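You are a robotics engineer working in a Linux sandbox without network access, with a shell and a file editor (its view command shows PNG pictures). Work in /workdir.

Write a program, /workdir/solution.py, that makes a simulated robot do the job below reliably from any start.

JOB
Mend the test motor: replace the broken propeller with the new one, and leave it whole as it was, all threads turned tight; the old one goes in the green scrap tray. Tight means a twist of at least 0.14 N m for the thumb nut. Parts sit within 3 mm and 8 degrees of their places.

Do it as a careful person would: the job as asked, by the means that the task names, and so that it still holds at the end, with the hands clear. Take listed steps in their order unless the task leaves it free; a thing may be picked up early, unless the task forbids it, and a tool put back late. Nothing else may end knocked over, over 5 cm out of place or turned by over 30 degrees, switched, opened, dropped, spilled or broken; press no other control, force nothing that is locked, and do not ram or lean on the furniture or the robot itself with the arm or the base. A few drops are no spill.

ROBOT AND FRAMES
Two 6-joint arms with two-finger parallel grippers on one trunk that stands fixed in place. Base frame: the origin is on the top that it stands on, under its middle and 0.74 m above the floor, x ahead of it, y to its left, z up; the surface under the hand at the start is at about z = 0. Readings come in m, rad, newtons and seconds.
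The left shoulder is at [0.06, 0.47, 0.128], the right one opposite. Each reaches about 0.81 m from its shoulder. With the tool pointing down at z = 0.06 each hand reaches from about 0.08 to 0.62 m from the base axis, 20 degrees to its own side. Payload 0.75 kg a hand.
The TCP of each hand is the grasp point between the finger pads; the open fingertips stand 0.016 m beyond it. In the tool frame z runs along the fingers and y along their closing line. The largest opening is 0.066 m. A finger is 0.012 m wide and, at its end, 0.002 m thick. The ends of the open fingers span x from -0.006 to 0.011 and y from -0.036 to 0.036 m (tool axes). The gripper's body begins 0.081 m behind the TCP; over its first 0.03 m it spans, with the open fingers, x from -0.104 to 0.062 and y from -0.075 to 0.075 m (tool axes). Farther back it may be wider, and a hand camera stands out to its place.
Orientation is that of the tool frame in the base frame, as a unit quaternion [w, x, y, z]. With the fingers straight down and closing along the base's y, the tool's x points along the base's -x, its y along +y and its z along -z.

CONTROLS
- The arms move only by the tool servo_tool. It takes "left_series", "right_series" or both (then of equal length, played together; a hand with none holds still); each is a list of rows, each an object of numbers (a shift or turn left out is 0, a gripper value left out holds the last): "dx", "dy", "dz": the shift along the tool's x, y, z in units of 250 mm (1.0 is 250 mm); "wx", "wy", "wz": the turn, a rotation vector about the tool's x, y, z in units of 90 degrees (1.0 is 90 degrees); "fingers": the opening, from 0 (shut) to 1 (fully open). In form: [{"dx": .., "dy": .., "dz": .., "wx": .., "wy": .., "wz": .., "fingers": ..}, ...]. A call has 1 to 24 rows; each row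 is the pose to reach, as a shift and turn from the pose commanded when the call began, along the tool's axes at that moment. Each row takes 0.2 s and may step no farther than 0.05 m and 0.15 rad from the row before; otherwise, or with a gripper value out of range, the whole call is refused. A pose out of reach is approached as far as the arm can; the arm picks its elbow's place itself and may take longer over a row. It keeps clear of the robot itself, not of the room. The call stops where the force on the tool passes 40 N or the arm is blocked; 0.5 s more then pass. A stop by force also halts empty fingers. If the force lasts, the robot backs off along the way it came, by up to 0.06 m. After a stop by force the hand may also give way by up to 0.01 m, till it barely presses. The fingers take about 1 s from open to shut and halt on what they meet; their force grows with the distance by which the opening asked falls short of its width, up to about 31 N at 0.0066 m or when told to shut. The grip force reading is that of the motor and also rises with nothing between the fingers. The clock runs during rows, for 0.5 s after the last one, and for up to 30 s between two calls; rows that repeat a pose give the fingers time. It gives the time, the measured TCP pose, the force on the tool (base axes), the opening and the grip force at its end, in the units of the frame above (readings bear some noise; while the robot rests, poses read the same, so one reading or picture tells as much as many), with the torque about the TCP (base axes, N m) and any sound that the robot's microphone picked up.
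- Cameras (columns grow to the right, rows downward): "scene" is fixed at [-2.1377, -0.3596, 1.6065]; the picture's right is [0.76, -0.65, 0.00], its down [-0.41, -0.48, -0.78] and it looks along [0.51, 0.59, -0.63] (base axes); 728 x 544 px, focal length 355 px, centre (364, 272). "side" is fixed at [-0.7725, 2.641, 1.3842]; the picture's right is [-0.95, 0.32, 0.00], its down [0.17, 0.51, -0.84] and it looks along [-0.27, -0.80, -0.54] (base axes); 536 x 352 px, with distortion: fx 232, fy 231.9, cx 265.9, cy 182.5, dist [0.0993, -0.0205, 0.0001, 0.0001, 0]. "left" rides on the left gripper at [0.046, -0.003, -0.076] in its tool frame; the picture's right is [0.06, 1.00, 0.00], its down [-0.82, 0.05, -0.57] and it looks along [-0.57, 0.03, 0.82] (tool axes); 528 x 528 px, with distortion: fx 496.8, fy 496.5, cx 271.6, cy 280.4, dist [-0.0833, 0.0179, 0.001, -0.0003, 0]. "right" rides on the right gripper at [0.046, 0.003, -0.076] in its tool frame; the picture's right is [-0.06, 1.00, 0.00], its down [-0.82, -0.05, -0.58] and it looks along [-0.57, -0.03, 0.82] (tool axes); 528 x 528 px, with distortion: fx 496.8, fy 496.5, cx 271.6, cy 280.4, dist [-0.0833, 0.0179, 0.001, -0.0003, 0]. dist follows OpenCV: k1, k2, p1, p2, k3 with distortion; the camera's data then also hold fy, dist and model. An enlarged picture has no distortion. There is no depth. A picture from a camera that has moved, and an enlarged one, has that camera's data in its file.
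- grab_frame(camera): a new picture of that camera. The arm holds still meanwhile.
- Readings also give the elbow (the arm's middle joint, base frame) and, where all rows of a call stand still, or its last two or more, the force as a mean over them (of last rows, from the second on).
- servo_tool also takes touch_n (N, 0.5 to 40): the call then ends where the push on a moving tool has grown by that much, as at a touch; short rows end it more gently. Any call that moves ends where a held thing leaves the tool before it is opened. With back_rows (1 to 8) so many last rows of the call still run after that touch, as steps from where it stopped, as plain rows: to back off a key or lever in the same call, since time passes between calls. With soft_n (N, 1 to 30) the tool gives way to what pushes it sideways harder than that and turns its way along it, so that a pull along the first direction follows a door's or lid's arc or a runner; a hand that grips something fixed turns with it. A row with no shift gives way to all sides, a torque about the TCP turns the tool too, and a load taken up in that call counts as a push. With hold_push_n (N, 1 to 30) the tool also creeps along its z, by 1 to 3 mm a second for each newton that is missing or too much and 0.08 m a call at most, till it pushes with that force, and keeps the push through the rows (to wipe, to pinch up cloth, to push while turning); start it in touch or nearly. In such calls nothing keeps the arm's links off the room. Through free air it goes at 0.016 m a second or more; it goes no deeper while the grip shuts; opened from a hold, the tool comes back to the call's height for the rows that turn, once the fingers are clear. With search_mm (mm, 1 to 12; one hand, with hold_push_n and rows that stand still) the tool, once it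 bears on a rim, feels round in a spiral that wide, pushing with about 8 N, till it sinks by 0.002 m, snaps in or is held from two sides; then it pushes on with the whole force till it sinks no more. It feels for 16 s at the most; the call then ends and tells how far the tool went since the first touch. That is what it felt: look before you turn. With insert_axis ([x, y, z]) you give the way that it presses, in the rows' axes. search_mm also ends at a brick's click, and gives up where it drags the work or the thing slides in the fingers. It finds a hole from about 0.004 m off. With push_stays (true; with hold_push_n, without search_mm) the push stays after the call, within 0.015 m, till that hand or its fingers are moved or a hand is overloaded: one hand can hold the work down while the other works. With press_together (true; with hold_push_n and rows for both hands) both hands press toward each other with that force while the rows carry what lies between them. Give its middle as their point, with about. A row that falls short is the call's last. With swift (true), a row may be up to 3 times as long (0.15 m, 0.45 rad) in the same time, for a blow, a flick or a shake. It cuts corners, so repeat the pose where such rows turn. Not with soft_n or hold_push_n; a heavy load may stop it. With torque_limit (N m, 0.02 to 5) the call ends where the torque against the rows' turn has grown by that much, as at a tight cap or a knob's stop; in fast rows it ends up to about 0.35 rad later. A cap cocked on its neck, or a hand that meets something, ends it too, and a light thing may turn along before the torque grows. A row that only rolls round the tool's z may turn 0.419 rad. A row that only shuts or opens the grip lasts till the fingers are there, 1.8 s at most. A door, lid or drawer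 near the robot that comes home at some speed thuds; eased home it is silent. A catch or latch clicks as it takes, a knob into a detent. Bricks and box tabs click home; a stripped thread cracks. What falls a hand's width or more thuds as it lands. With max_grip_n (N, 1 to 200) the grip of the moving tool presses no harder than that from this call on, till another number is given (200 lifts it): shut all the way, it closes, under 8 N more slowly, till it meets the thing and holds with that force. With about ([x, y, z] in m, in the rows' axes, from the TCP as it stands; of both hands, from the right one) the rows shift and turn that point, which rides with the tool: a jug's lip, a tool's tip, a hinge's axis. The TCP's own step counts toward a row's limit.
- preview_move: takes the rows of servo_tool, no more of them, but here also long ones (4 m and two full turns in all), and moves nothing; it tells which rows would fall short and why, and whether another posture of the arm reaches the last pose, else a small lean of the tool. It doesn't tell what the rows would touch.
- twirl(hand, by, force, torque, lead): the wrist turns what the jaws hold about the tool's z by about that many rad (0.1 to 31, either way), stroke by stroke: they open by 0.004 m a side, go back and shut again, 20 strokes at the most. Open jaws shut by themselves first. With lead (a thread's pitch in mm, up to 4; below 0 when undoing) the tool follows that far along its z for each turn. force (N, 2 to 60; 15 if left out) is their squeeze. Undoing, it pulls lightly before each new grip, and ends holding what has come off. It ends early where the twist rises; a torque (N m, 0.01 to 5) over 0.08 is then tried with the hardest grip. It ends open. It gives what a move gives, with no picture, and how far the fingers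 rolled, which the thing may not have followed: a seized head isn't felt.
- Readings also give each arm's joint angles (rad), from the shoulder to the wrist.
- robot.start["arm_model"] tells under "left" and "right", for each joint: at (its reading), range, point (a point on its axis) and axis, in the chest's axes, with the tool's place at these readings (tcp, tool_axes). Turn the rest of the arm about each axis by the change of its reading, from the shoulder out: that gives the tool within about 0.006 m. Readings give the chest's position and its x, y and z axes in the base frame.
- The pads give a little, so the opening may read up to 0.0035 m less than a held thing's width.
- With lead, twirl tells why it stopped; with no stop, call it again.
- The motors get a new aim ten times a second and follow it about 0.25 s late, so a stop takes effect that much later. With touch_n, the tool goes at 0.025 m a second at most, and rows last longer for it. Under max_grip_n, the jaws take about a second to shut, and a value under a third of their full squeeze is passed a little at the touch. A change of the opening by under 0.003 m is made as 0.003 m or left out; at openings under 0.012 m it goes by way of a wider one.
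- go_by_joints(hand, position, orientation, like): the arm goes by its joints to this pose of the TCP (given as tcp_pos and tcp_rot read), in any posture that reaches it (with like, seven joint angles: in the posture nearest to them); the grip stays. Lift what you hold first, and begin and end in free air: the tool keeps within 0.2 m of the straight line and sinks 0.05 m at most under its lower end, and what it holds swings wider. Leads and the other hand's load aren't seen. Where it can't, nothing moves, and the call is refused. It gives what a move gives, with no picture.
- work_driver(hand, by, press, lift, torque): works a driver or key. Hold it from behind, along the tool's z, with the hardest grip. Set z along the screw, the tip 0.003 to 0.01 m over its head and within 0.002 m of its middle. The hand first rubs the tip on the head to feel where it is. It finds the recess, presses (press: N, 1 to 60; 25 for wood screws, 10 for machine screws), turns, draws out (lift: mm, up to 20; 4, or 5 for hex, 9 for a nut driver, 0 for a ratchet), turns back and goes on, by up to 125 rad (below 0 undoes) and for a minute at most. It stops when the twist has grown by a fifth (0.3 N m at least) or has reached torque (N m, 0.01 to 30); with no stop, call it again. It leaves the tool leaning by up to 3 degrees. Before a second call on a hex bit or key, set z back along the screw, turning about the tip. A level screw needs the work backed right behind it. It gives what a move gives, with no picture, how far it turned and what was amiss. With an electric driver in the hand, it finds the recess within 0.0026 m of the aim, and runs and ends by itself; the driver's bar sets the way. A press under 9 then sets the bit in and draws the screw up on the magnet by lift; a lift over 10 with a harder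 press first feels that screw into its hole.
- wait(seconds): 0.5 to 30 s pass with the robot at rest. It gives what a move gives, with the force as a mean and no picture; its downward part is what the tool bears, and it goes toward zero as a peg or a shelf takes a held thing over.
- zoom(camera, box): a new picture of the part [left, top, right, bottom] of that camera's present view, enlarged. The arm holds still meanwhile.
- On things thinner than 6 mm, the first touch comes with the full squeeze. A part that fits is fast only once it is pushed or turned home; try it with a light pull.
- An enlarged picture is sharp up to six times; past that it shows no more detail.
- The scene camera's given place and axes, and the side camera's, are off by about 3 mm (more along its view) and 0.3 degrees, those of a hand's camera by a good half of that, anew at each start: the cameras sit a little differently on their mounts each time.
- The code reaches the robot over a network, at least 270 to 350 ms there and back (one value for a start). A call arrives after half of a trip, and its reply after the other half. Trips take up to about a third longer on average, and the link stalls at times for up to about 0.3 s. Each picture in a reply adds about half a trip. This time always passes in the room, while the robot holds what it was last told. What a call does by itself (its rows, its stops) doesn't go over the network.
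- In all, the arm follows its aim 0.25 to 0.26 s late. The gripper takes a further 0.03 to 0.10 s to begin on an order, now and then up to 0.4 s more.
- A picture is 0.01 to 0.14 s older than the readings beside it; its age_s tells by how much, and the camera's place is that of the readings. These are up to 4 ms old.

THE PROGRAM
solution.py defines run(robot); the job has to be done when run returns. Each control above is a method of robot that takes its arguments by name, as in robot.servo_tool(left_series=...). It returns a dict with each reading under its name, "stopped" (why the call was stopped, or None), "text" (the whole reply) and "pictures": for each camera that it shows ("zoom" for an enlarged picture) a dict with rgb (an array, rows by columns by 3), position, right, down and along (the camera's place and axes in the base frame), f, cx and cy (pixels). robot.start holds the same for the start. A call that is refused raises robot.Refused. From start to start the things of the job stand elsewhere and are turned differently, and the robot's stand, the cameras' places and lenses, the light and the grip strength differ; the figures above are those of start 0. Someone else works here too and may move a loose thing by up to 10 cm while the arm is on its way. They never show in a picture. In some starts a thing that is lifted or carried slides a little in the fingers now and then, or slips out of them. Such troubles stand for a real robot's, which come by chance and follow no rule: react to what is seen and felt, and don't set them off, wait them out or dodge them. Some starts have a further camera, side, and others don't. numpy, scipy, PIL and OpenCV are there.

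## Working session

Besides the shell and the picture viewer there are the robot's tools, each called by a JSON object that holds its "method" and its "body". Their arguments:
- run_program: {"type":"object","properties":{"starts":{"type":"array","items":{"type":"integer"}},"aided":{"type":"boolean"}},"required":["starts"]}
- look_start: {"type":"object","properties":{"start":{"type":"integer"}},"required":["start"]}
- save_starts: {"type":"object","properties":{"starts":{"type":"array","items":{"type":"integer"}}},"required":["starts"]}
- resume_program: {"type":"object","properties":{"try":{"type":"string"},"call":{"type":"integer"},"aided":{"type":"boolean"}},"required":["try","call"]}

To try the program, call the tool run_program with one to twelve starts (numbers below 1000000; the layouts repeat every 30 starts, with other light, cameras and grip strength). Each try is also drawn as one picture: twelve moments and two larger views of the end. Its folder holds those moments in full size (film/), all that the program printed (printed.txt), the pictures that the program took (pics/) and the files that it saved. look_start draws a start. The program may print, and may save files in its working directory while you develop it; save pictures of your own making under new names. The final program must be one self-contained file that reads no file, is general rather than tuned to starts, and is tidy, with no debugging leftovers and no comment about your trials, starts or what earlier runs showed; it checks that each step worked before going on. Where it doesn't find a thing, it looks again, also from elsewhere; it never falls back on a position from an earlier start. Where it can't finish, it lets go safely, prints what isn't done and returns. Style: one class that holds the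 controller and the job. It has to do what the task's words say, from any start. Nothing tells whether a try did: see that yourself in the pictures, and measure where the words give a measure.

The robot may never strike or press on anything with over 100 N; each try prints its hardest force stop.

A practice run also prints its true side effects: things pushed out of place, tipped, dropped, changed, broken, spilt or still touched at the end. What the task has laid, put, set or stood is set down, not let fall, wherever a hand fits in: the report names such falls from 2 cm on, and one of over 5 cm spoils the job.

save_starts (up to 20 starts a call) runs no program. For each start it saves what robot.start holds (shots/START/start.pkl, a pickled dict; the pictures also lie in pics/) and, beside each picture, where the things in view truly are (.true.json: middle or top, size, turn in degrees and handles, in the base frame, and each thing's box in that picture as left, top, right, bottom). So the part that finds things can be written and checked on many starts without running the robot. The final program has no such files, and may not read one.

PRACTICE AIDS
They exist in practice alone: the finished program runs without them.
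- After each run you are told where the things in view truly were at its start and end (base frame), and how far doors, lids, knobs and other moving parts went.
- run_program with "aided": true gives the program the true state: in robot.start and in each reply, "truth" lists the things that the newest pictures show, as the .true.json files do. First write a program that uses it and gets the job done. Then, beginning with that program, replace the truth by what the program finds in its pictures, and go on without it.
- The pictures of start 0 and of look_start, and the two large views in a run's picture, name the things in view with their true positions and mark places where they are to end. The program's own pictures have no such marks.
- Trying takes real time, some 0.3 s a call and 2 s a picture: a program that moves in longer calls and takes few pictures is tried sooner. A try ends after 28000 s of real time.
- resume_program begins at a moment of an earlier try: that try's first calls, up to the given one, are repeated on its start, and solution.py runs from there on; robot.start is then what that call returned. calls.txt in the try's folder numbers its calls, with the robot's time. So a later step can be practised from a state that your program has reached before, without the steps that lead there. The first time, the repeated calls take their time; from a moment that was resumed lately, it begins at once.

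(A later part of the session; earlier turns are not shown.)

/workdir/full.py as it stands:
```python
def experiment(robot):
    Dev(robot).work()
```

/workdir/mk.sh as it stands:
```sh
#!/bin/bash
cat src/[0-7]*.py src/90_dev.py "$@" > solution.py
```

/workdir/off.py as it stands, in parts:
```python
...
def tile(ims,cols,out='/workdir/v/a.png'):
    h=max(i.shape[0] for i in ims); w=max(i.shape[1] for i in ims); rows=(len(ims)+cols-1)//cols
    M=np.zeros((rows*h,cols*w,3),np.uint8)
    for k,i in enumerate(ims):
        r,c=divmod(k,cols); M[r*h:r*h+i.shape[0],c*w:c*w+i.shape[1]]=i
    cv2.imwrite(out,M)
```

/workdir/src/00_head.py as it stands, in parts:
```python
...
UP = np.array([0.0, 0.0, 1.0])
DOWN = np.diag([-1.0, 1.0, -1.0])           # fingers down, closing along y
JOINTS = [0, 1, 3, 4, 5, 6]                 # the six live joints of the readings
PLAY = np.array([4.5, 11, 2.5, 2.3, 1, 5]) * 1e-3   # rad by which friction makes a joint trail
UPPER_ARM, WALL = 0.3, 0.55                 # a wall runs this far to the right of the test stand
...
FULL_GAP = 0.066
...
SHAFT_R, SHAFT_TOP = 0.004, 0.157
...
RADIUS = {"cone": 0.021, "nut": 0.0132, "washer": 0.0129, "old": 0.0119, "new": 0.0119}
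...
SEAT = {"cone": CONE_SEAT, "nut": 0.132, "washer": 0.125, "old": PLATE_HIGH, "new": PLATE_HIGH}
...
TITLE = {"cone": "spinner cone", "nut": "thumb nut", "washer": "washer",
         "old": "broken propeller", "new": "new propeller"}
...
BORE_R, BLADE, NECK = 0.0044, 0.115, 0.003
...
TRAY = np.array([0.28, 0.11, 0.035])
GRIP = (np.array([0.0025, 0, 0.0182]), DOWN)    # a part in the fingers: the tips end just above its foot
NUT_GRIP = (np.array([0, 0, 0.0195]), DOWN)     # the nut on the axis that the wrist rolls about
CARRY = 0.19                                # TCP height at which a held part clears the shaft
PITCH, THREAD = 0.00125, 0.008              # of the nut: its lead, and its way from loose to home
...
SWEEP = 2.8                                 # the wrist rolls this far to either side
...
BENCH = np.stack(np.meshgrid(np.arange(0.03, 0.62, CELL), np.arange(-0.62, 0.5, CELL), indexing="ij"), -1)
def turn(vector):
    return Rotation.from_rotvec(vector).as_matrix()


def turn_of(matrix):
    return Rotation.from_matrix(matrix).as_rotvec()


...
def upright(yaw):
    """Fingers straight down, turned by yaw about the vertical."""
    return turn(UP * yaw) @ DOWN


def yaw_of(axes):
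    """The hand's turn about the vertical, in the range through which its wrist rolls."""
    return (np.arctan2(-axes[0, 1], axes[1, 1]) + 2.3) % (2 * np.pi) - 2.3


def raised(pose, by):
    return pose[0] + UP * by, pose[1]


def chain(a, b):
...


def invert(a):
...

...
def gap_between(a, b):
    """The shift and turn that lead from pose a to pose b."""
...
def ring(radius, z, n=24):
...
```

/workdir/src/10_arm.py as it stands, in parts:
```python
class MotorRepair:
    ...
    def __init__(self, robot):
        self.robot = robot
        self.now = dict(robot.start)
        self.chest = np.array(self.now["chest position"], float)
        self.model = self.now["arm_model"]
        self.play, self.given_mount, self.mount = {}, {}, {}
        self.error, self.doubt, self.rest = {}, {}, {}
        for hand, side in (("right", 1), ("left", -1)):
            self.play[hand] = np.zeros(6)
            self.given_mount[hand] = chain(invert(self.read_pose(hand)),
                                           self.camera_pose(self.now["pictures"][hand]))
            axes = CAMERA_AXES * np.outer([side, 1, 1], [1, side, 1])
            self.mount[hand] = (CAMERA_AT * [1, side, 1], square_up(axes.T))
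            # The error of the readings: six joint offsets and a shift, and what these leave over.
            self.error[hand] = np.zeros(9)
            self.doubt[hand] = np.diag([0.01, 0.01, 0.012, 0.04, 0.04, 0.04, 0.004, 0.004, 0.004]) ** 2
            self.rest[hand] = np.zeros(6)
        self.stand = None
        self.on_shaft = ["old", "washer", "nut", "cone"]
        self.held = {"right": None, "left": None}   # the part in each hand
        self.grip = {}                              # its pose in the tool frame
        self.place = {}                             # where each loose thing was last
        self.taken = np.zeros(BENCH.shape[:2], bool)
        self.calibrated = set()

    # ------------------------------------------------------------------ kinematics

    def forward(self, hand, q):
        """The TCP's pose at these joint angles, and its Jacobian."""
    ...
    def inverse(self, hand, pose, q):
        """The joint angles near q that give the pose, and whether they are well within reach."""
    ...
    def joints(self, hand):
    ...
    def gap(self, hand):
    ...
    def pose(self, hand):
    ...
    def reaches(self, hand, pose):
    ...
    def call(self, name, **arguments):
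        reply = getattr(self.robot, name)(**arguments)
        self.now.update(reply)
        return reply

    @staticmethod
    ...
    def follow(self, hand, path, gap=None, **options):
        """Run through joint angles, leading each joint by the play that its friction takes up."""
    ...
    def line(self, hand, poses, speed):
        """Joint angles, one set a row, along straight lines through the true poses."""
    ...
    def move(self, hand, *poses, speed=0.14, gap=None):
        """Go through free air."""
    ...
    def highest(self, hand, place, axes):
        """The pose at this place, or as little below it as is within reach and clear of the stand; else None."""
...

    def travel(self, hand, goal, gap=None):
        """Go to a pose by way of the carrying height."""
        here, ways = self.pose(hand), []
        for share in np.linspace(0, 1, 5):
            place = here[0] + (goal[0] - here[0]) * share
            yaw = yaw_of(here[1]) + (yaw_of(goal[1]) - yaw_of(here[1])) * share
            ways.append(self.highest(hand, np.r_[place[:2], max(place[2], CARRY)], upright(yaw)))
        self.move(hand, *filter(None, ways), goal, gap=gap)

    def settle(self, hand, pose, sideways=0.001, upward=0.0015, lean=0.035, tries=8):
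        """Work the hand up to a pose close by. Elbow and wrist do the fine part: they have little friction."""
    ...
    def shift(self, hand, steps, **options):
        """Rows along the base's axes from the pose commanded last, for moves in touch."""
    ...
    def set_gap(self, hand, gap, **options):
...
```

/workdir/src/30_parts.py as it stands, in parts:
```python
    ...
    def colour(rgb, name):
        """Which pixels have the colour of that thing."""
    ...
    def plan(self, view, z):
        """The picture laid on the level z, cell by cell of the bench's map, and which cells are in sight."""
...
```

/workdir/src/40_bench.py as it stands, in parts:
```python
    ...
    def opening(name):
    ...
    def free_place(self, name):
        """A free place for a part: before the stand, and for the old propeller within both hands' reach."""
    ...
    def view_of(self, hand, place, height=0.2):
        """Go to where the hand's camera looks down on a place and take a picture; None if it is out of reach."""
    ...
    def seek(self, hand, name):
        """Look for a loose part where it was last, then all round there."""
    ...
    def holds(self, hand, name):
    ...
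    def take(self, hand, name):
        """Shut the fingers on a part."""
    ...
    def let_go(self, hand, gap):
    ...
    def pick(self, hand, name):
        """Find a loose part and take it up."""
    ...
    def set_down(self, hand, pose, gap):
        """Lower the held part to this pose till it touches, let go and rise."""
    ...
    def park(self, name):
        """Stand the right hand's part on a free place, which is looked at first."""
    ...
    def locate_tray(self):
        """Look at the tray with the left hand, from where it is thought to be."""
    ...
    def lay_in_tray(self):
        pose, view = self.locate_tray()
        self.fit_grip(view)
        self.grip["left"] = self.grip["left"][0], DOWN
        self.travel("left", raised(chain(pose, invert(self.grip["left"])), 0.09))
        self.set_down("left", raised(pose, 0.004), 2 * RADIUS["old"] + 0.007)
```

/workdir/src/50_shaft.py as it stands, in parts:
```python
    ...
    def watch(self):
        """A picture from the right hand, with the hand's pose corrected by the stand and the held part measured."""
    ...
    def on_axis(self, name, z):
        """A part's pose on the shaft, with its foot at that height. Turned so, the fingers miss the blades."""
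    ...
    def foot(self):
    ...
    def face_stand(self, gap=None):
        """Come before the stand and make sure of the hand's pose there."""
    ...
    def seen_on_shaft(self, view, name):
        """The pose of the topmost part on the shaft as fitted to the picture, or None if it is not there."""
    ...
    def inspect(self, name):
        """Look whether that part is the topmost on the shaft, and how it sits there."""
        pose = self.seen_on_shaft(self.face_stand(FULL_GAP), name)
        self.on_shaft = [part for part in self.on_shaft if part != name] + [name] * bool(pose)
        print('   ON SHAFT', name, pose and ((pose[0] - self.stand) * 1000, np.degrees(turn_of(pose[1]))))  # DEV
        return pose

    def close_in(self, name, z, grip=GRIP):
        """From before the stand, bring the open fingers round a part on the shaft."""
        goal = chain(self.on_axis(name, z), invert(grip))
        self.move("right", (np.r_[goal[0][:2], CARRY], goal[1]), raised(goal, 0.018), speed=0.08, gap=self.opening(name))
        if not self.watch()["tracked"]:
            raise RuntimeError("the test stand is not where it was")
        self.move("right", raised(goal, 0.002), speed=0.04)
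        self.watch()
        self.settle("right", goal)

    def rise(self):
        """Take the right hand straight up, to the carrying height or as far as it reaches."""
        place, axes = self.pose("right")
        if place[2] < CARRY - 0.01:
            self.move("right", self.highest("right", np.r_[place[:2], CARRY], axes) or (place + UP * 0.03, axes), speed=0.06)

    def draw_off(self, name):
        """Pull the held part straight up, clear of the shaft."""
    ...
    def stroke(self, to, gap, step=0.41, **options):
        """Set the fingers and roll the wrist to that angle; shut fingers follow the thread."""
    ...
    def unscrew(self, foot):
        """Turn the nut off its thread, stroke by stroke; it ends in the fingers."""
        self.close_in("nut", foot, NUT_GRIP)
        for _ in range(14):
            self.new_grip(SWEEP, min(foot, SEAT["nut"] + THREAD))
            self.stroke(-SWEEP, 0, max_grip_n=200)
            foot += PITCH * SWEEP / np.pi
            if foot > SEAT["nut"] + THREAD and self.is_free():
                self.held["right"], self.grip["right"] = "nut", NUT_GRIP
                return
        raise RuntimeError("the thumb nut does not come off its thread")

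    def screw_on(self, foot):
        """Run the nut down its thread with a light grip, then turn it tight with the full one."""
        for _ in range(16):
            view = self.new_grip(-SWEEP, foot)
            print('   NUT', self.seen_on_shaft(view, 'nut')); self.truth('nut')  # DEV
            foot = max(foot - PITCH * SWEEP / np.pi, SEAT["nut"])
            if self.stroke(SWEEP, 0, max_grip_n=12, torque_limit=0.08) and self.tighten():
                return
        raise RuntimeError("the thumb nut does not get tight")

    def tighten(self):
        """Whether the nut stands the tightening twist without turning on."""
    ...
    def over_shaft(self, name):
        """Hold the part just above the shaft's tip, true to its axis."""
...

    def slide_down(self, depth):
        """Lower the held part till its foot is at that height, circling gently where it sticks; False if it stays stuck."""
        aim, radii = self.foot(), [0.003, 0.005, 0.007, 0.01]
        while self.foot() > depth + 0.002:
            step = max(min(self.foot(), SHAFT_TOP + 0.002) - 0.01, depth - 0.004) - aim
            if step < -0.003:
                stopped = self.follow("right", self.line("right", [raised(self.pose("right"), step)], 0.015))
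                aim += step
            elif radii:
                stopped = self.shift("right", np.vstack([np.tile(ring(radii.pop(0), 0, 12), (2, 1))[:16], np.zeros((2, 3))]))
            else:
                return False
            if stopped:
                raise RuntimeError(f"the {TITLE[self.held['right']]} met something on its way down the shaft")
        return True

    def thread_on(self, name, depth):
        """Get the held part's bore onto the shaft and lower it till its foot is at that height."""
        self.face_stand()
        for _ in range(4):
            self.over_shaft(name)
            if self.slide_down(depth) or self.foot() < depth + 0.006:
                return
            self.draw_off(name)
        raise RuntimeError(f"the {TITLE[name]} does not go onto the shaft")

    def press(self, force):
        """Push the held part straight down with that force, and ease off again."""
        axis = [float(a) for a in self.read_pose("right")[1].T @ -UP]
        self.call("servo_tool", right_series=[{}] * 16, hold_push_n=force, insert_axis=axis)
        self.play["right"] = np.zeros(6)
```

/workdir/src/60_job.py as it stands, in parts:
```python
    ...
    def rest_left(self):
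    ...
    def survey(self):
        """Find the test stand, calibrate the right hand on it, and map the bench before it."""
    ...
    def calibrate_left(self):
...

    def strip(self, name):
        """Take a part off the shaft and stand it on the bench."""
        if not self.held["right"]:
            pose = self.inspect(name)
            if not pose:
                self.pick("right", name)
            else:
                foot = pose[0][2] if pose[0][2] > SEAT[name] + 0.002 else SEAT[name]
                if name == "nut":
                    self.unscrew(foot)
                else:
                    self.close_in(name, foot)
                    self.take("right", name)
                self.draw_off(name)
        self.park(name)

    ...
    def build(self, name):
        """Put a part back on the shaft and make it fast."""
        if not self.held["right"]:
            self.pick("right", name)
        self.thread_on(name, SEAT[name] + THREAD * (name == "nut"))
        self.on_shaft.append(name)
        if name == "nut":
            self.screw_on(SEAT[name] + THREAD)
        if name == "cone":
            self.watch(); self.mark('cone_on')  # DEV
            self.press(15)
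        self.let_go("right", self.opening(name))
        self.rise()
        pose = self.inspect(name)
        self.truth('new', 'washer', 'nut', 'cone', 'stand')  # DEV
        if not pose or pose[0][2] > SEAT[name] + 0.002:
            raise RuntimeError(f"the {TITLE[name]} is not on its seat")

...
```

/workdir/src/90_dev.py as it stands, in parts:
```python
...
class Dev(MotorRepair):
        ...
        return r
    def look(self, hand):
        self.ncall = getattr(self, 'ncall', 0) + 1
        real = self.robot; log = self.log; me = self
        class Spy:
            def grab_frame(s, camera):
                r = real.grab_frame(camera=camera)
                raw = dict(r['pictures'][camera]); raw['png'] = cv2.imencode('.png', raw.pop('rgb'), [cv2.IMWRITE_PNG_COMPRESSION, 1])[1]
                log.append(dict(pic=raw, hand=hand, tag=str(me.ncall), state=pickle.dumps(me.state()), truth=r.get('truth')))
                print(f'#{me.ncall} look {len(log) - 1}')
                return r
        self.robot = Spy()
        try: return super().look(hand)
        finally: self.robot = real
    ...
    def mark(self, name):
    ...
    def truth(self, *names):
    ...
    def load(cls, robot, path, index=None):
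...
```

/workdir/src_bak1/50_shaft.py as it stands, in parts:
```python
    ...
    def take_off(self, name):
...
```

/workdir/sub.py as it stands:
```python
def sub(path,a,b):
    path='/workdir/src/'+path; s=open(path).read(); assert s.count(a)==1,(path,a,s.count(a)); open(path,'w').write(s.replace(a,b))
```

```bash
cd /workdir; sed -n '/ON SHAFT/,$p' runs/029_start1/trace.txt | grep -v "look\|fit_part" | sed -e "s/'insert_axis': \[[^]]*\]//" -e 's/ q=\[[^]]*\]//' -e 's/ Tz=.*j7=[-0-9.]*//' -e 's/  */ /g' | cut -c1-170
```

```text
 ON SHAFT cone (array([ 0.01, -0. , 129.04]), array([-0.01, -0.04, -0. ]))
 TRUTH spinner cone [0.34, -0.14, 0.154] yaw -90.0 tilt 0 [0.129, 0.18]
#11 [20] servo r6 p=[ 3.9 2.9 169. ] r=[ 0.6 -0.4 0.2] F=[0.7, 1.0, 2.2] 
 track 108 115 [-0.39 -0.24 -0.89 -0.06 -0.12 -0.21]
#13 [23] servo r3 p=[ 2.1 0.4 149.5] r=[-0.2 0.2 0. ] F=[0.5, 1.0, 2.0] 
 track 118 130 [-0.14 -0.06 0.18 -0.03 -0.04 -0.05]
#15 [25] servo r2 p=[ 2.8 0.7 147.3] r=[-0.2 -0.1 0.1] F=[0.5, 0.5, 2.4] 
#16 [27] servo r2 {'max_grip_n': 200} p=[ 3.1 0.7 146.9] r=[-0.2 -0.1 0. ] F=[1.3, 1.6, 6.3] 
 grip True cone [ 2.87 -0.25 17.31] lean [ 0.67 -0.1 ] yaw -0.0
 TRUTH spinner cone [0.34, -0.14, 0.154] yaw -90.0 tilt 0 [0.129, 0.18]
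 track 69 75 [-0.76 0.07 -0.16 -0.05 -0.31 0.01]
#18 [29] servo r3 p=[ 2.7 0.7 147. ] r=[-0.1 -0.5 0.1] F=[0.7, 1.3, 0.1] 
#19 [30] servo r3 p=[ 2.7 0.7 147. ] r=[-0.2 -0.4 -0. ] F=[-0.9, 0.7, -6.8] 
 TRUTH spinner cone [0.34, -0.14, 0.154] yaw -90.0 tilt 0 [0.129, 0.18]
#21 [33] servo r3 p=[ 2.3 -0.3 149.2] r=[-0.4 -0.3 -0. ] F=[-0.4, 1.0, -2.5] heard: pop
#22 [34] servo r3 p=[ 2.3 -0.2 151.3] r=[-0.5 -0.2 -0. ] F=[-1.1, 0.2, -4.7] 
 TRUTH spinner cone [0.34, -0.141, 0.159] yaw -90.0 tilt 0 [0.133, 0.185]
#24 [36] servo r3 p=[ 2. -0.3 153.5] r=[-0.7 -0. -0. ] F=[-0.9, 0.6, -3.8] 
 TRUTH spinner cone [0.34, -0.141, 0.161] yaw -90.0 tilt 1 [0.135, 0.187]
#26 [39] servo r4 p=[ 2.3 0. 148.4] r=[-0.4 -0.3 -0.1] F=[0.7, 2.0, 0.6] 
#27 [43] servo r18 p=[ 2.4 0.1 148.3] r=[-0.5 -0.2 -0. ] F=[1.4, 3.6, 3.4] 
 grip True cone [ 2.86 -0.25 17.31] lean [ 0.68 -0.04] yaw -0.0
 TRUTH spinner cone [0.34, -0.14, 0.156] yaw -90.0 tilt 0 [0.13, 0.182]
 track 69 73 [ 0.51 -0.14 0.13 0.01 0.2 0.07]
#29 [48] servo r16 {'hold_push_n': 10, } p=[ 3.5 0.6 147.9] r=[ 0.2 -0.6 0.1] F=[0.7, 1.2, 11.5] 
 TRUTH spinner cone [0.34, -0.14, 0.155] yaw -90.0 tilt 0 [0.13, 0.181]
 TRUTH motor test stand [0.34, -0.14, 0.079] yaw -90.0 tilt 0 [0.0, 0.157]
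 TRUTH standard servo [0.32, 0.685, 0.022] yaw -93.0 tilt 0 [0.0, 0.045]
 TRUTH standard servo [0.23, 0.685, 0.022] yaw -86.0 tilt 0 [0.0, 0.045]
 TRUTH standard servo [0.41, 0.685, 0.022] yaw -88.0 tilt 0 [0.0, 0.045]
#31 [53] servo r16 {'hold_push_n': 15, } p=[ 3.5 0.7 147.6] r=[ 0.6 -0.9 0.1] F=[-1.9, 0.2, 16.6] 
 TRUTH spinner cone [0.34, -0.14, 0.155] yaw -90.0 tilt 1 [0.129, 0.182]
 TRUTH motor test stand [0.34, -0.14, 0.079] yaw -90.0 tilt 0 [0.0, 0.157]
 TRUTH standard servo [0.32, 0.685, 0.022] yaw -93.0 tilt 0 [0.0, 0.045]
 TRUTH standard servo [0.23, 0.685, 0.022] yaw -86.0 tilt 0 [0.0, 0.045]
 TRUTH standard servo [0.41, 0.685, 0.022] yaw -88.0 tilt 0 [0.0, 0.045]
#33 [58] servo r16 {'hold_push_n': 20, } p=[ 2.4 -0. 146.6] r=[ 0.9 -1.2 0.1] F=[-2.2, -0.9, 19.1] heard: snap
 TRUTH spinner cone [0.34, -0.14, 0.154] yaw -90.0 tilt 1 [0.128, 0.181]
 TRUTH motor test stand [0.34, -0.14, 0.079] yaw -90.0 tilt 0 [0.0, 0.157]
 TRUTH standard servo [0.32, 0.685, 0.022] yaw -93.0 tilt 0 [0.0, 0.045]
 TRUTH standard servo [0.23, 0.685, 0.022] yaw -86.0 tilt 0 [0.0, 0.045]
 TRUTH standard servo [0.41, 0.685, 0.022] yaw -88.0 tilt 0 [0.0, 0.045]
#35 [63] servo r16 {'hold_push_n': 25, } p=[ 3.8 0.2 141.5] r=[ 1.4 -1.6 0.1] F=[-3.9, -3.8, 25.1] 
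 TRUTH spinner cone [0.34, -0.14, 0.154] yaw -90.0 tilt 0 [0.129, 0.18]
 TRUTH motor test stand [0.34, -0.14, 0.079] yaw -90.0 tilt 0 [0.0, 0.157]
 TRUTH standard servo [0.32, 0.685, 0.022] yaw -93.0 tilt 0 [0.0, 0.045]
 TRUTH standard servo [0.23, 0.685, 0.022] yaw -86.0 tilt 0 [0.0, 0.045]
 TRUTH standard servo [0.41, 0.685, 0.022] yaw -88.0 tilt 0 [0.0, 0.045]
#37 [68] servo r16 {'hold_push_n': 30, } p=[ 3.9 0. 141. ] r=[ 1.5 -1.7 0.1] F=[-5.1, -5.2, 33.7] 
 TRUTH spinner cone [0.34, -0.14, 0.154] yaw -90.0 tilt 0 [0.129, 0.18]
 TRUTH motor test stand [0.34, -0.14, 0.079] yaw -90.0 tilt 0 [0.0, 0.157]
 TRUTH standard servo [0.32, 0.685, 0.022] yaw -93.0 tilt 0 [0.0, 0.045]
 TRUTH standard servo [0.23, 0.685, 0.022] yaw -86.0 tilt 0 [0.0, 0.045]
 TRUTH standard servo [0.41, 0.685, 0.022] yaw -88.0 tilt 0 [0.0, 0.045]
#39 [70] servo r3 p=[ 4. 0. 141.] r=[ 1.4 -1.7 0.2] F=[-4.1, -4.4, 27.4] 
#40 [71] servo r3 p=[ 4. 0. 141.1] r=[ 1.3 -1.8 0.2] F=[-5.7, -4.7, 23.5] 
 TRUTH spinner cone [0.34, -0.14, 0.154] yaw -90.0 tilt 0 [0.129, 0.18]
#42 [73] servo r3 p=[ 4.1 0.1 141.1] r=[ 1.3 -1.7 0.2] F=[-6.3, -5.2, 18.2] 
#43 [75] servo r3 p=[ 4.1 0.1 141.1] r=[ 1.1 -1.4 0. ] F=[-3.3, -4.1, 15.2] 
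 TRUTH spinner cone [0.34, -0.14, 0.154] yaw -90.0 tilt 0 [0.129, 0.18]
#45 [77] servo r3 p=[ 4.1 0.2 141.1] r=[ 0.8 -1.2 0. ] F=[-2.8, -3.3, 12.2] 
#46 [79] servo r3 p=[ 4.1 0.2 141.2] r=[ 0.8 -1.2 0. ] F=[-2.3, -2.2, 9.0] 
 TRUTH spinner cone [0.34, -0.14, 0.154] yaw -90.0 tilt 0 [0.129, 0.18]
#48 [81] servo r3 p=[ 4.2 0.2 141.2] r=[ 0.6 -0.9 0. ] F=[-1.6, -1.5, 5.1] 
#49 [82] servo r3 p=[ 4.2 0.2 141.3] r=[ 0.4 -0.8 0. ] F=[-0.3, -0.7, 2.5] 
 TRUTH spinner cone [0.34, -0.14, 0.154] yaw -91.0 tilt 0 [0.129, 0.18]
#51 [85] servo r3 p=[ 4.2 0.3 141.3] r=[ 0.2 -0.6 0. ] F=[-0.8, 0.7, -1.4] 
#52 [86] servo r3 p=[ 4.2 0.3 141.4] r=[ 0.1 -0.4 0. ] F=[0.5, 1.4, -3.6] 
 TRUTH spinner cone [0.34, -0.14, 0.154] yaw -91.0 tilt 0 [0.129, 0.18]
#54 [88] servo r3 p=[ 4.3 0.4 141.5] r=[-0.3 -0.1 -0. ] F=[-0.4, 1.6, -7.1] 
#55 [90] servo r3 p=[ 4.4 0.6 141.8] r=[-0.3 -0.1 -0. ] F=[1.0, 2.4, -11.1] 
 TRUTH spinner cone [0.34, -0.14, 0.155] yaw -91.0 tilt 0 [0.129, 0.18]
#57 [92] servo r3 p=[ 3.3 -0.6 141.9] r=[-0.9 0.3 -0. ] F=[0.3, 0.0, -12.8] 
#58 [94] servo r3 p=[ 1.9 -2.4 142.2] r=[-1.3 0.8 -0. ] F=[-1.2, -0.5, -15.4] 
 TRUTH spinner cone [0.337, -0.143, 0.155] yaw -91.0 tilt 0 [0.129, 0.181]
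```

```bash
cd /workdir; cat > an3.py <<'EOF'
import sys; from off import *
np.set_printoptions(precision=1,suppress=True,linewidth=200)
def data(run,hand='right'):
    rec=pickle.load(open(glob.glob(f'/workdir/runs/{run}*')[0]+'/rec.pkl','rb')); j,_,_=load(run,0)
    out=[]; cmd=None; prev=None
    for r in rec:
        if r['hand']!=hand: continue
        rows=r['args'].get(hand+'_series')
        if cmd is None or r['stopped'] or rows is None or 'hold_push_n' in r['args']:
            cmd=j.forward(hand,r['q'])[0]; qc=r['q'].copy(); prev=None; sign=np.zeros(6); continue
        b=cmd
        for row in rows:
            g=lambda k:row.get(k,0)
            cmd=chain(b,(np.array([g('dx'),g('dy'),g('dz')])*.25,turn(np.array([g('wx'),g('wy'),g('wz')])*np.pi/2)))
            qn,_=j.inverse(hand,cmd,qc); d=qn-qc; sign=np.where(abs(d)>0.002,np.sign(d),sign); qc=qn
        cur=dict(n=r['n'],lag=qc-r['q'],q=r['q'],sign=sign.copy(),qc=qc.copy(),z=r['pose'][0][2])
        if prev is not None: out.append((prev,cur))
        prev=cur
    return out
if __name__=='__main__':
  for run in sys.argv[1:]:
    D=data(run); print(run,len(D))
    for k in range(5):
        rows=[(b['sign'][k]-a['sign'][k],(b['lag'][k]-a['lag'][k])*1000,b['q'][k],b['q'][1],b['q'][2]) for a,b in D if abs(b['sign'][k]-a['sign'][k])==2 and abs(b['q'][k]-a['q'][k])>0.003]
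        v=np.array([r[1]/r[0] for r in rows]); print('  joint',k,len(v),np.percentile(v,[10,25,50,75,90]) if len(v) else '')
EOF
python an3.py 028_start0 028_start1 028_start8
```

```text
028_start0 158
  joint 0 17 [2.  3.1 5.  6.6 7.9]
  joint 1 39 [ 2.7  7.2  9.7 13.2 17.6]
  joint 2 29 [-8.7 -2.1  7.7 14.2 17.5]
  joint 3 33 [-2.1 -0.4  1.3  2.4  3.1]
  joint 4 32 [-6.  -1.7  1.9  5.8  8.5]
028_start1 157
  joint 0 16 [1.5 2.3 3.5 4.7 6.8]
  joint 1 28 [ 3.1  5.2  6.2  9.7 11.4]
  joint 2 25 [ 4.6  6.9  9.1 11.1 13.1]
  joint 3 31 [-3.6 -1.1  0.6  1.9  3.4]
  joint 4 37 [-1.3  0.2  2.2  5.   5.8]
028_start8 201
  joint 0 21 [1.9 3.1 4.8 5.9 7.5]
  joint 1 49 [ 2.5  5.8  8.2 10.9 13.5]
  joint 2 40 [ 0.9  4.4  7.4 10.9 13.5]
  joint 3 43 [-2.2 -0.9  0.7  1.9  3.1]
  joint 4 46 [-1.1  0.2  2.4  4.5  6.2]
```

```bash
cd /workdir; cat > /tmp/a.py <<'EOF'
from an3 import *
D=data('028_start1')
for a,b in D[:150]:
    if b['n']<135 or b['n']>232: print(b['n'],'q',np.round(b['q'][:5]*1000).astype(int),'dq',np.round((b['q']-a['q'])[:5]*1000).astype(int),'s',b['sign'][:5].astype(int),'lag',b['lag'][:5]*1000)
EOF
PYTHONPATH=. python /tmp/a.py | sed 's/  */ /g' | awk 'NR<=34 || NR>62' | head -75
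```

```text
Traceback (most recent call last):
  File "/tmp/a.py", line 1, in <module>
    from an3 import *
  File "/workdir/an3.py", line 1, in <module>
    import sys; from off import *
                ^^^^^^^^^^^^^^^^^
  File "/workdir/off.py", line 2, in <module>
    import pickle,glob,importlib.util,numpy as np,cv2
ModuleNotFoundError: No module named 'cv2'
```

```bash
cd /workdir; echo $PYTHONPATH; cp /tmp/a.py tmp_a.py; python tmp_a.py | sed 's/  */ /g' | awk 'NR<=30 || NR>58' | head -72
```

```text
5 q [ 931 -513 2074 30 1584] dq [-301 -575 556 11 24] s [-1 -1 1 1 1] lag [-11.6 -4.4 5.4 2.7 16.3]
7 q [ 701 -533 2165 23 1534] dq [-230 -20 91 -7 -50] s [-1 -1 1 -1 -1] lag [-13.7 -7.3 7.1 -6. 7.8]
9 q [ 942 155 1522 30 1504] dq [ 241 688 -643 7 -30] s [ 1 1 -1 1 1] lag [ 3.8 3.4 -2. -1.6 2.5]
11 q [ 848 267 1420 23 1456] dq [ -94 112 -102 -7 -48] s [-1 1 1 -1 -1] lag [-4.8 1.8 17.1 -3.5 -1.9]
13 q [ 848 278 1466 26 1412] dq [ 0 11 46 3 -44] s [-1 1 1 1 -1] lag [-4.1 -1.6 23.5 1.6 -7.7]
15 q [ 848 282 1466 30 1411] dq [ 0 4 1 4 -1] s [-1 1 1 1 -1] lag [ -3.9 -5.3 29.1 -1. -12.7]
16 q [ 847 281 1470 30 1408] dq [ 0 0 4 0 -3] s [-1 1 1 1 -1] lag [-3.6 -4.8 25.4 -1. -9.4]
17 q [ 847 264 1370 31 1535] dq [ 0 -18 -100 1 127] s [-1 -1 -1 1 1] lag [ -3.1 -26.6 7.7 -2. -3.9]
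18 q [1135 -57 1758 12 1435] dq [ 288 -321 389 -19 -100] s [ 1 -1 1 -1 -1] lag [ -1. -17.4 11.8 5.6 3.5]
20 q [1145 61 2016 23 1074] dq [ 10 118 258 11 -360] s [ 1 1 1 1 -1] lag [-2.2 4.7 17.5 15.5 -1.9]
21 q [1138 154 2084 37 916] dq [ -7 92 68 14 -158] s [-1 1 1 1 -1] lag [-6.9 1.1 19.1 7.8 -1.5]
24 q [1138 67 2022 35 1074] dq [ 0 -113 -77 -3 199] s [ 0 -1 -1 -1 1] lag [ -0.4 -15.6 -7.9 -1.1 -1.1]
25 q [ 946 144 1505 30 1503] dq [-192 77 -517 -5 428] s [-1 1 -1 -1 1] lag [ -3.4 9.2 -15.7 -1.9 5.1]
27 q [ 857 261 1415 24 1470] dq [-88 116 -90 -6 -33] s [-1 1 1 -1 -1] lag [-5.2 2. 10.7 -3.9 -7.1]
29 q [ 855 263 1476 24 1408] dq [ -2 2 61 0 -62] s [-1 1 1 -1 -1] lag [-4.3 1.7 11.7 -6.3 -6.8]
31 q [ 854 263 1486 24 1398] dq [-2 0 9 0 -9] s [-1 1 1 -1 -1] lag [-2.8 1.7 6.2 -8.6 -1.9]
32 q [ 854 266 1487 19 1401] dq [ 0 3 1 -5 2] s [-1 1 1 -1 -1] lag [-2.7 -1.5 5.8 -3.9 -5.5]
34 q [ 857 265 1486 23 1402] dq [ 3 -1 -1 4 2] s [-1 1 1 -1 -1] lag [-5.6 -1.4 3.8 -8.5 -3.7]
35 q [ 853 267 1485 19 1400] dq [-3 2 -1 -4 -2] s [-1 1 1 -1 -1] lag [-2.5 -3.2 4.4 -3.9 -1.5]
37 q [ 854 266 1485 26 1413] dq [ 0 -1 0 7 13] s [-1 1 -1 1 1] lag [-2.8 -2.5 -7.8 -2.7 -3.8]
38 q [ 854 266 1478 21 1412] dq [ 0 0 -7 -5 -2] s [-1 1 -1 -1 -1] lag [-2.8 -2.1 -7.6 -3.9 -5.3]
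39 q [ 854 266 1473 26 1416] dq [ 1 1 -5 5 4] s [-1 1 -1 -1 -1] lag [-3.4 -3.4 -5.8 -9.5 -5.8]
40 q [ 853 267 1470 23 1414] dq [-1 1 -3 -3 -2] s [-1 1 -1 -1 -1] lag [-2.2 -4.4 -2.5 -5.9 -4.1]
42 q [ 854 266 1469 24 1415] dq [ 1 -1 -1 1 1] s [-1 1 -1 -1 -1] lag [-2.6 -4.3 -4. -7.5 -1.7]
43 q [ 853 266 1469 24 1413] dq [-1 -1 0 0 -2] s [-1 1 -1 -1 -1] lag [-1.9 -3.7 -4.2 -7. -0.1]
45 q [ 853 268 1463 26 1419] dq [ 0 2 -6 2 6] s [-1 1 -1 -1 -1] lag [-1.6 -6.2 -1.3 -9.5 -2.5]
46 q [ 852 267 1463 23 1419] dq [-1 -1 0 -3 0] s [-1 1 -1 -1 -1] lag [-0.8 -5.4 -1.5 -6. -2.2]
48 q [ 852 267 1459 26 1422] dq [ 0 0 -4 3 3] s [-1 1 -1 -1 -1] lag [-0.9 -6.3 -0.5 -9.5 -2.2]
49 q [ 851 267 1460 21 1421] dq [-1 0 1 -5 -1] s [-1 1 -1 -1 -1] lag [-0.5 -5.9 -1.4 -4. -0.8]
51 q [ 851 266 1461 30 1430] dq [-1 -1 1 9 9] s [-1 1 -1 1 1] lag [ 0.2 -4.8 -2.5 -3.4 -0.3]
96 q [1080 558 1250 40 1347] dq [ 3 16 339 2 -356] s [ 1 1 1 1 -1] lag [ 6.4 2. 10.1 -0.2 -10.7]
97 q [1080 611 1330 37 1215] dq [ 0 54 80 -3 -133] s [ 1 1 1 -1 -1] lag [ 8.5 5.6 4.2 -4.1 -2.6]
100 q [1080 567 1265 38 1334] dq [ 1 -63 -81 0 160] s [ 0 -1 -1 0 1] lag [ -0.6 -18.3 -9.5 -1.2 0.3]
101 q [ 648 -489 2117 49 1502] dq [ -432 -1056 852 11 168] s [-1 -1 1 0 1] lag [ 0.2 4.9 -0.2 -8.4 7. ]
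123 q [ 757 -536 2157 35 1540] dq [109 -47 40 -14 38] s [ 1 -1 1 -1 1] lag [ 6.5 1.3 1.8 -6.3 4.4]
125 q [ 541 -204 2328 44 1054] dq [-217 332 171 9 -487] s [-1 1 1 1 -1] lag [ -6.4 12. 5.2 -13.5 -5.8]
127 q [ 538 -142 2390 31 913] dq [ -3 62 61 -13 -140] s [ 1 1 1 -1 -1] lag [ -2.9 8.5 3.5 -13.4 1.8]
129 q [ 538 -137 2394 38 904] dq [ 0 5 5 7 -9] s [ 1 1 1 1 -1] lag [-2.8 3.9 7.7 -8.5 -2.6]
130 q [ 539 -140 2401 38 896] dq [ 1 -2 7 0 -8] s [ 1 1 1 1 -1] lag [-3.9 6.3 0.8 -8.5 5.9]
131 q [ 539 -218 2359 40 1018] dq [ 0 -78 -43 2 123] s [ 1 -1 -1 1 1] lag [ -2.6 -6.6 -14.4 -10.6 7.1]
132 q [ 945 165 1487 26 1524] dq [ 406 383 -872 -14 506] s [ 1 1 -1 -1 1] lag [ 1.7 5.6 -10.6 -0.3 3.7]
134 q [ 841 252 1371 45 1543] dq [-104 87 -115 19 19] s [-1 1 -1 1 1] lag [ -2.8 9.6 -14.1 -6. 2.8]
234 q [1149 69 2023 21 1071] dq [-154 192 213 12 -387] s [-1 1 1 1 -1] lag [-2.3 9.8 5.4 8.6 -1.1]
236 q [1148 166 2103 19 876] dq [ -1 97 80 -2 -195] s [-1 1 1 -1 -1] lag [ 0.1 12.8 1.2 7.4 6.4]
238 q [1148 170 2114 14 851] dq [ 0 4 11 -5 -25] s [-1 1 1 -1 -1] lag [0.3 8.8 2.4 9.6 5.2]
239 q [1147 170 2115 12 847] dq [-1 0 1 -2 -4] s [-1 1 1 -1 -1] lag [ 1.3 8.6 1.9 11.6 9. ]
240 q [1146 101 2091 12 947] dq [ 0 -69 -24 0 100] s [-1 -1 -1 1 1] lag [ 0.5 -7.5 -16.6 16.1 11.5]
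241 q [ 951 148 1507 30 1499] dq [-195 47 -584 18 553] s [-1 1 -1 1 1] lag [ -3.9 11.5 -15.5 4.4 9.7]
243 q [ 846 260 1370 30 1522] dq [-106 112 -137 0 22] s [-1 1 -1 1 1] lag [-5.7 5.7 -8.3 2.6 2.7]
245 q [ 845 265 1413 30 1458] dq [ -1 6 43 0 -64] s [-1 1 1 1 -1] lag [-4.9 6.4 10.6 2.7 2.2]
246 q [ 845 266 1431 30 1439] dq [ 0 0 18 0 -19] s [-1 1 1 1 -1] lag [-5. 8.3 7.8 2.7 3.1]
247 q [ 845 270 1445 30 1422] dq [ 0 4 13 0 -17] s [-1 1 1 1 -1] lag [-4.9 6.7 9.7 2.7 2.7]
248 q [ 845 271 1458 30 1409] dq [ 0 1 13 0 -12] s [-1 1 1 1 -1] lag [-4.5 8.2 11.7 2.7 -2.7]
```

```bash
cd /workdir; cat > /tmp/ed.py <<'EOF'
from sub import sub
sub('00_head.py','np.array([4.5, 11, 2.5, 2.3, 1, 5])','np.array([4.5, 9, 7, 1.5, 2, 5])')
sub('90_dev.py','''    def look(self, hand):
''','''    def follow(self, hand, path, gap=None, **o):
        q0, p0 = self.joints(hand), self.play[hand].copy()
        r = super().follow(hand, path, gap, **o)
        self.rec[-1].update(q0=q0, play0=p0, goal=path[-1], play1=self.play[hand].copy(), held=self.held[hand])
        return r
    def look(self, hand):
''')
sub('50_shaft.py','''            if self.stroke(SWEEP, 0, max_grip_n=12, torque_limit=0.08) and self.tighten():''','''            if self.stroke(SWEEP, 0, step=0.26, max_grip_n=200, torque_limit=0.08) and self.tighten():''')
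sub('50_shaft.py','''"""Run the nut down its thread with a light grip, then turn it tight with the full one."""''','''"""Run the nut down its thread, stroke by stroke, and turn it tight."""''')
s=open('src/50_shaft.py').read()
a=s.index('    def slide_down'); b=s.index('    def thread_on'); c=s.index('    def press')
s=s[:a]+'''    def slide_down(self, depth):
        """Lower the held part till its foot is at that height. Where it sticks, it circles toward the shaft's axis."""
        aim, aside, radii = self.foot(), np.zeros(3), [0.003, 0.004, 0.005, 0.006, 0.007]
        while self.foot() > depth + 0.002:
            off = (self.stand - chain(self.pose("right"), self.grip["right"])[0]) * [1, 1, 0]
            step = max(min(self.foot(), SHAFT_TOP + 0.002) - 0.01, depth - 0.004) - aim
            if step < -0.003:
                stopped = self.follow("right", self.line("right", [raised(self.pose("right"), step)], 0.015))
                aim += step
            elif radii:
                circle = np.tile(ring(radii.pop(0), 0, 12), (2, 1))[:16]
                stopped = self.shift("right", off + np.vstack([circle, np.zeros((2, 3))]))
                aside += off
            else:
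                break
            if stopped:
                raise RuntimeError(f"the {TITLE[self.held['right']]} met something on its way down the shaft")
        return self.foot() < depth + 0.006

'''+s[b:c].replace('if self.slide_down(depth) or self.foot() < depth + 0.006:','if self.slide_down(depth):')+'''    def push_home(self):
        """Press on the cone's shoulders with the half-shut fingers till it snaps into its catch."""
        above = chain(self.on_axis("cone", SEAT["cone"] + 0.043), invert(GRIP))
        for force in (24, 28, 32):
            self.move("right", above, speed=0.06)
            self.watch()
            self.settle("right", above, sideways=0.0015, upward=0.005, tries=4)
            self.set_gap("right", 0.027)
            self.shift("right", np.arange(1, 25)[:, None] * -0.0025 * UP, touch_n=force)
            self.set_gap("right", FULL_GAP)
            self.look("right"); self.truth('cone')  # DEV
            if self.snapped:
                return
        raise RuntimeError("the spinner cone does not snap home")
'''
s=s.replace("aim, aside, radii = self.foot(), np.zeros(3), [","aim, radii = self.foot(), [").replace("                aside += off\n","")
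open('src/50_shaft.py','w').write(s)
sub('10_arm.py','''        self.now.update(reply)
''','''        self.now.update(reply)
        self.snapped |= "heard: snap" in reply["text"]
''')
sub('00_head.py','''        self.calibrated = set()
''','''        self.calibrated = set()
        self.snapped = False                        # whether the cone's catch has been heard
''')
sub('60_job.py','''        if name == "cone":
            self.watch(); self.mark('cone_on')  # DEV
            self.press(15)
        self.let_go("right", self.opening(name))
''','''        self.let_go("right", self.opening(name))
        if name == "cone":
            self.push_home()
''')
EOF
PYTHONPATH=$PYTHONPATH python /tmp/ed.py; ./mk.sh full.py; python -c "import solution"; grep -h "heard" runs/02[89]*/trace.txt | sed 's/.*j7=[-0-9.]*//' | sort | uniq -c; ls runs/028_start1 | head -20; python - <<'EOF'
import pickle
d=pickle.load(open('/workdir/shots/1/start.pkl','rb')); print(list(d))
EOF
```

```text
      4  heard: pop
      1  heard: snap
calls.txt
film
film.png
log.pkl
pics
printed.txt
rec.pkl
solution.py
state_cone_on.pkl
trace.txt
['stopped', 'text', 'clock', 'left_tcp_pos', 'left_tcp_rot', 'left_contact_force', 'left_torque', 'left_finger_gap', 'left_grasp_force', 'left_joint angles', 'left_elbow', 'right_tcp_pos', 'right_tcp_rot', 'right_contact_force', 'right_torque', 'right_finger_gap', 'right_grasp_force', 'right_joint angles', 'right_elbow', 'chest position', 'chest axes', 'pictures', 'arm_model']Traceback (most recent call last):
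  File "/tmp/ed.py", line 55, in <module>
    sub('00_head.py','''        self.calibrated = set()
    ~~~^^^^^^^^^^^^^^^^^^^^^^^^^^^^^^^^^^^^^^^^^^^^^^^^
    ''','''        self.calibrated = set()
    ^^^^^^^^^^^^^^^^^^^^^^^^^^^^^^^^^^^^^^
            self.snapped = False                        # whether the cone's catch has been heard
            ^^^^^^^^^^^^^^^^^^^^^^^^^^^^^^^^^^^^^^^^^^^^^^^^^^^^^^^^^^^^^^^^^^^^^^^^^^^^^^^^^^^^^
    ''')
    ^^^^
  File "/workdir/sub.py", line 2, in sub
    path='/workdir/src/'+path; s=open(path).read(); assert s.count(a)==1,(path,a,s.count(a)); open(path,'w').write(s.replace(a,b))
                                                           ^^^^^^^^^^^^^
AssertionError: ('/workdir/src/00_head.py', '        self.calibrated = set()\n', 0)
```

```bash
cd /workdir; cat > /tmp/ed.py <<'EOF'
from sub import sub
sub('10_arm.py','''        self.calibrated = set()
''','''        self.calibrated = set()
        self.snapped = False                        # whether the cone's catch has been heard
''')
sub('50_shaft.py','''    def close_in(self, name, z, grip=GRIP):
        """From before the stand, bring the open fingers round a part on the shaft."""
        goal = chain(self.on_axis(name, z), invert(grip))
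''','''    def close_in(self, name, pose):
        """From before the stand, bring the open fingers round a part on the shaft."""
        goal = chain(pose, invert(NUT_GRIP if name == "nut" else GRIP))
''')
sub('50_shaft.py','''    def rise(self):
        """Take the right hand straight up, to the carrying height or as far as it reaches."""
        place, axes = self.pose("right")
        if place[2] < CARRY - 0.01:
            self.move("right", self.highest("right", np.r_[place[:2], CARRY], axes) or (place + UP * 0.03, axes), speed=0.06)

''','')
sub('10_arm.py','''    def travel(self''','''    def rise(self, hand):
        """Go straight up, to the carrying height or as near to it as the arm reaches."""
        place, axes = self.pose(hand)
        pose = self.highest(hand, np.r_[place[:2], CARRY], upright(yaw_of(axes)))
        if pose and pose[0][2] > place[2] + 0.01:
            self.move(hand, pose, speed=0.06)

    def travel(self''')
sub('50_shaft.py','''        self.close_in("nut", foot, NUT_GRIP)
''','')
sub('50_shaft.py','''        pose = self.seen_on_shaft(self.face_stand(FULL_GAP), name)
        self.on_shaft = [part for part in self.on_shaft if part != name] + [name] * bool(pose)
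        print('   ON SHAFT', name, pose and ((pose[0] - self.stand) * 1000, np.degrees(turn_of(pose[1]))))  # DEV
        return pose
''','''        pose = self.seen_on_shaft(self.face_stand(FULL_GAP), name)
        self.on_shaft = [part for part in self.on_shaft if part != name] + [name] * bool(pose)
        print('   ON SHAFT', name, pose and ((pose[0] - self.stand) * 1000, np.degrees(turn_of(pose[1]))))  # DEV
        if not pose:
            return None
        foot = pose[0][2] if pose[0][2] > SEAT[name] + 0.0025 else SEAT[name]
        return self.stand + UP * foot, turn(UP * turn_of(pose[1])[2])
''')
sub('50_shaft.py','''    def thread_on(self, name, depth):
        """Get the held part's bore onto the shaft and lower it till its foot is at that height."""
        self.face_stand()
        for _ in range(4):
            self.over_shaft(name)
            if self.slide_down(depth):
                return
''','''    def thread_on(self, name):
        """Get the held part's bore onto the shaft and lower it as far as it slides."""
        self.face_stand()
        for _ in range(4):
            self.over_shaft(name)
            if self.slide_down(SEAT[name] + THREAD * (name == "nut")):
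                self.on_shaft.append(name)
                return
''')
sub('40_bench.py','''        self.travel("left", raised(chain(pose, invert(self.grip["left"])), 0.09))
        self.set_down("left", raised(pose, 0.004), 2 * RADIUS["old"] + 0.007)
''','''        self.travel("left", raised(chain(pose, invert(self.grip["left"])), 0.12))
        rgb, seen = self.plan(self.look("left"), TRAY[2] / 2)
        inside = (np.abs((BENCH - pose[0][:2]) @ pose[1][:2, :2]) < TRAY[:2] / 2 - 0.012).all(2)
        print('   green', self.colour(rgb, "tray")[seen & inside].mean(), (seen & inside).sum())  # DEV
        if self.colour(rgb, "tray")[seen & inside].mean() < 0.75:
            raise RuntimeError("the scrap tray is not where it was")
        self.set_down("left", raised(pose, 0.004), 2 * RADIUS["old"] + 0.007)

    def is_in_tray(self):
        """Look whether the broken propeller lies in the tray."""
        (middle, axes), _ = self.locate_tray()
        hub, along = self.seek("left", "old")
        ends = (hub - middle + np.outer([-BLADE, BLADE], along[:, 0])) @ axes
        print('   in tray', ends * 1000)  # DEV
        return (np.abs(ends[:, :2]) < TRAY[:2] / 2 + 0.008).all()
''')
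s=open('src/60_job.py').read()
s=s[:s.index('    def strip(')]+'''    def take_off(self, name, pose):
        """Take the topmost part off the shaft, where it was seen at this pose."""
        self.close_in(name, pose)
        if name == "nut":
            self.unscrew(pose[0][2])
        else:
            self.take("right", name)
        self.draw_off(name)

    def strip(self, name, again):
        """Take a part off the shaft and stand it on the bench."""
        if not self.held["right"]:
            pose = self.inspect(name)
            if pose:
                self.take_off(name, pose)
            elif name in self.place:
                self.pick("right", name)
            else:
                raise RuntimeError(f"the {TITLE[name]} is not seen on the shaft")
        self.park(name)

    def scrap(self, name, again):
        """Carry the broken propeller to the tray with the left hand."""
        if not again:
            self.view_of("right", self.place["new"])
        if not self.held["left"]:
            self.calibrate_left()
            self.pick("left", name)
        self.lay_in_tray()
        if not self.is_in_tray():
            raise RuntimeError("the broken propeller is not inside the scrap tray")
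        self.rest_left()

    def build(self, name, again):
        """Put a part on the shaft and make it fast."""
        pose = self.inspect(name) if again and not self.held["right"] else None
        if pose and name == "nut":
            self.close_in(name, pose)
        elif not pose or name != "cone" or pose[0][2] > SEAT[name] + 0.004:
            if pose:
                self.take_off(name, pose)
            elif not self.held["right"]:
                self.pick("right", name)
            self.thread_on(name)
        if name == "nut":
            self.screw_on(pose[0][2] if pose else SEAT[name] + THREAD)
        self.let_go("right", self.opening(name))
        if name == "cone":
            self.push_home()
        self.rise("right")
        pose = self.inspect(name)
        self.truth('new', 'washer', 'nut', 'cone', 'test stand')  # DEV
        miss = gap_between(self.on_axis(name, SEAT[name]), pose) if pose else np.ones(6)
        if miss[2] > 0.001 or (name == "new" and abs(miss[5]) > 0.08):
            raise RuntimeError(f"the {TITLE[name]} does not sit in its place")

    def regain(self):
        """After a mishap: see what the hands still hold, open the empty ones and take both up."""
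        for hand in ("right", "left"):
            name = self.held[hand]
            if name and not self.holds(hand, name):
                self.place[name], self.held[hand] = self.pose(hand)[0] * [1, 1, 0], None
            if not self.held[hand] and self.gap(hand) < 0.045:
                self.set_gap(hand, self.gap(hand) + 0.016)
            self.rise(hand)

    def attempt(self, step, name):
        """Do a step of the job, starting it anew after a mishap."""
        for count in range(5):
            try:
                if count:
                    self.regain()
                return step(name, count > 0)
            except (RuntimeError, self.robot.Refused) as error:
                trouble = error
                print(f"Trouble: {error}.")
        raise RuntimeError(trouble)

    def withdraw(self):
        """Set down what is still held, and take the hands clear."""
        self.regain()
        if self.held["left"]:
            spot = self.free_place("old")
            self.travel("left", self.highest("left", spot + UP * CARRY, DOWN))
            self.set_down("left", (spot, np.eye(3)), self.opening("old"))
        self.rest_left()
        if self.held["right"]:
            self.park(self.held["right"])
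        self.travel("right", (np.array([0.22, -0.2, 0.25]), DOWN), FULL_GAP)

    def work(self):
        steps = [(f"taking off the {TITLE[name]}", self.strip, name) for name in ("cone", "nut", "washer", "old")]
        steps.append(("scrapping the broken propeller", self.scrap, "old"))
        steps += [(f"fitting the {TITLE[name]}", self.build, name) for name in ("new", "washer", "nut", "cone")]
        try:
            self.attempt(lambda *_: self.survey(), None)
            while steps:
                self.attempt(*steps[0][1:])
                steps.pop(0)
            print("The motor is mended.")
        except RuntimeError:
            print("Not done: " + ", ".join(step[0] for step in steps) + ".")
        try:
            self.withdraw()
        except (RuntimeError, self.robot.Refused) as error:
            print(f"The hands are not clear: {error}.")
'''
open('src/60_job.py','w').write(s)
EOF
python /tmp/ed.py; ./mk.sh full.py; python -c "import solution"
```

```text
(no output)
```

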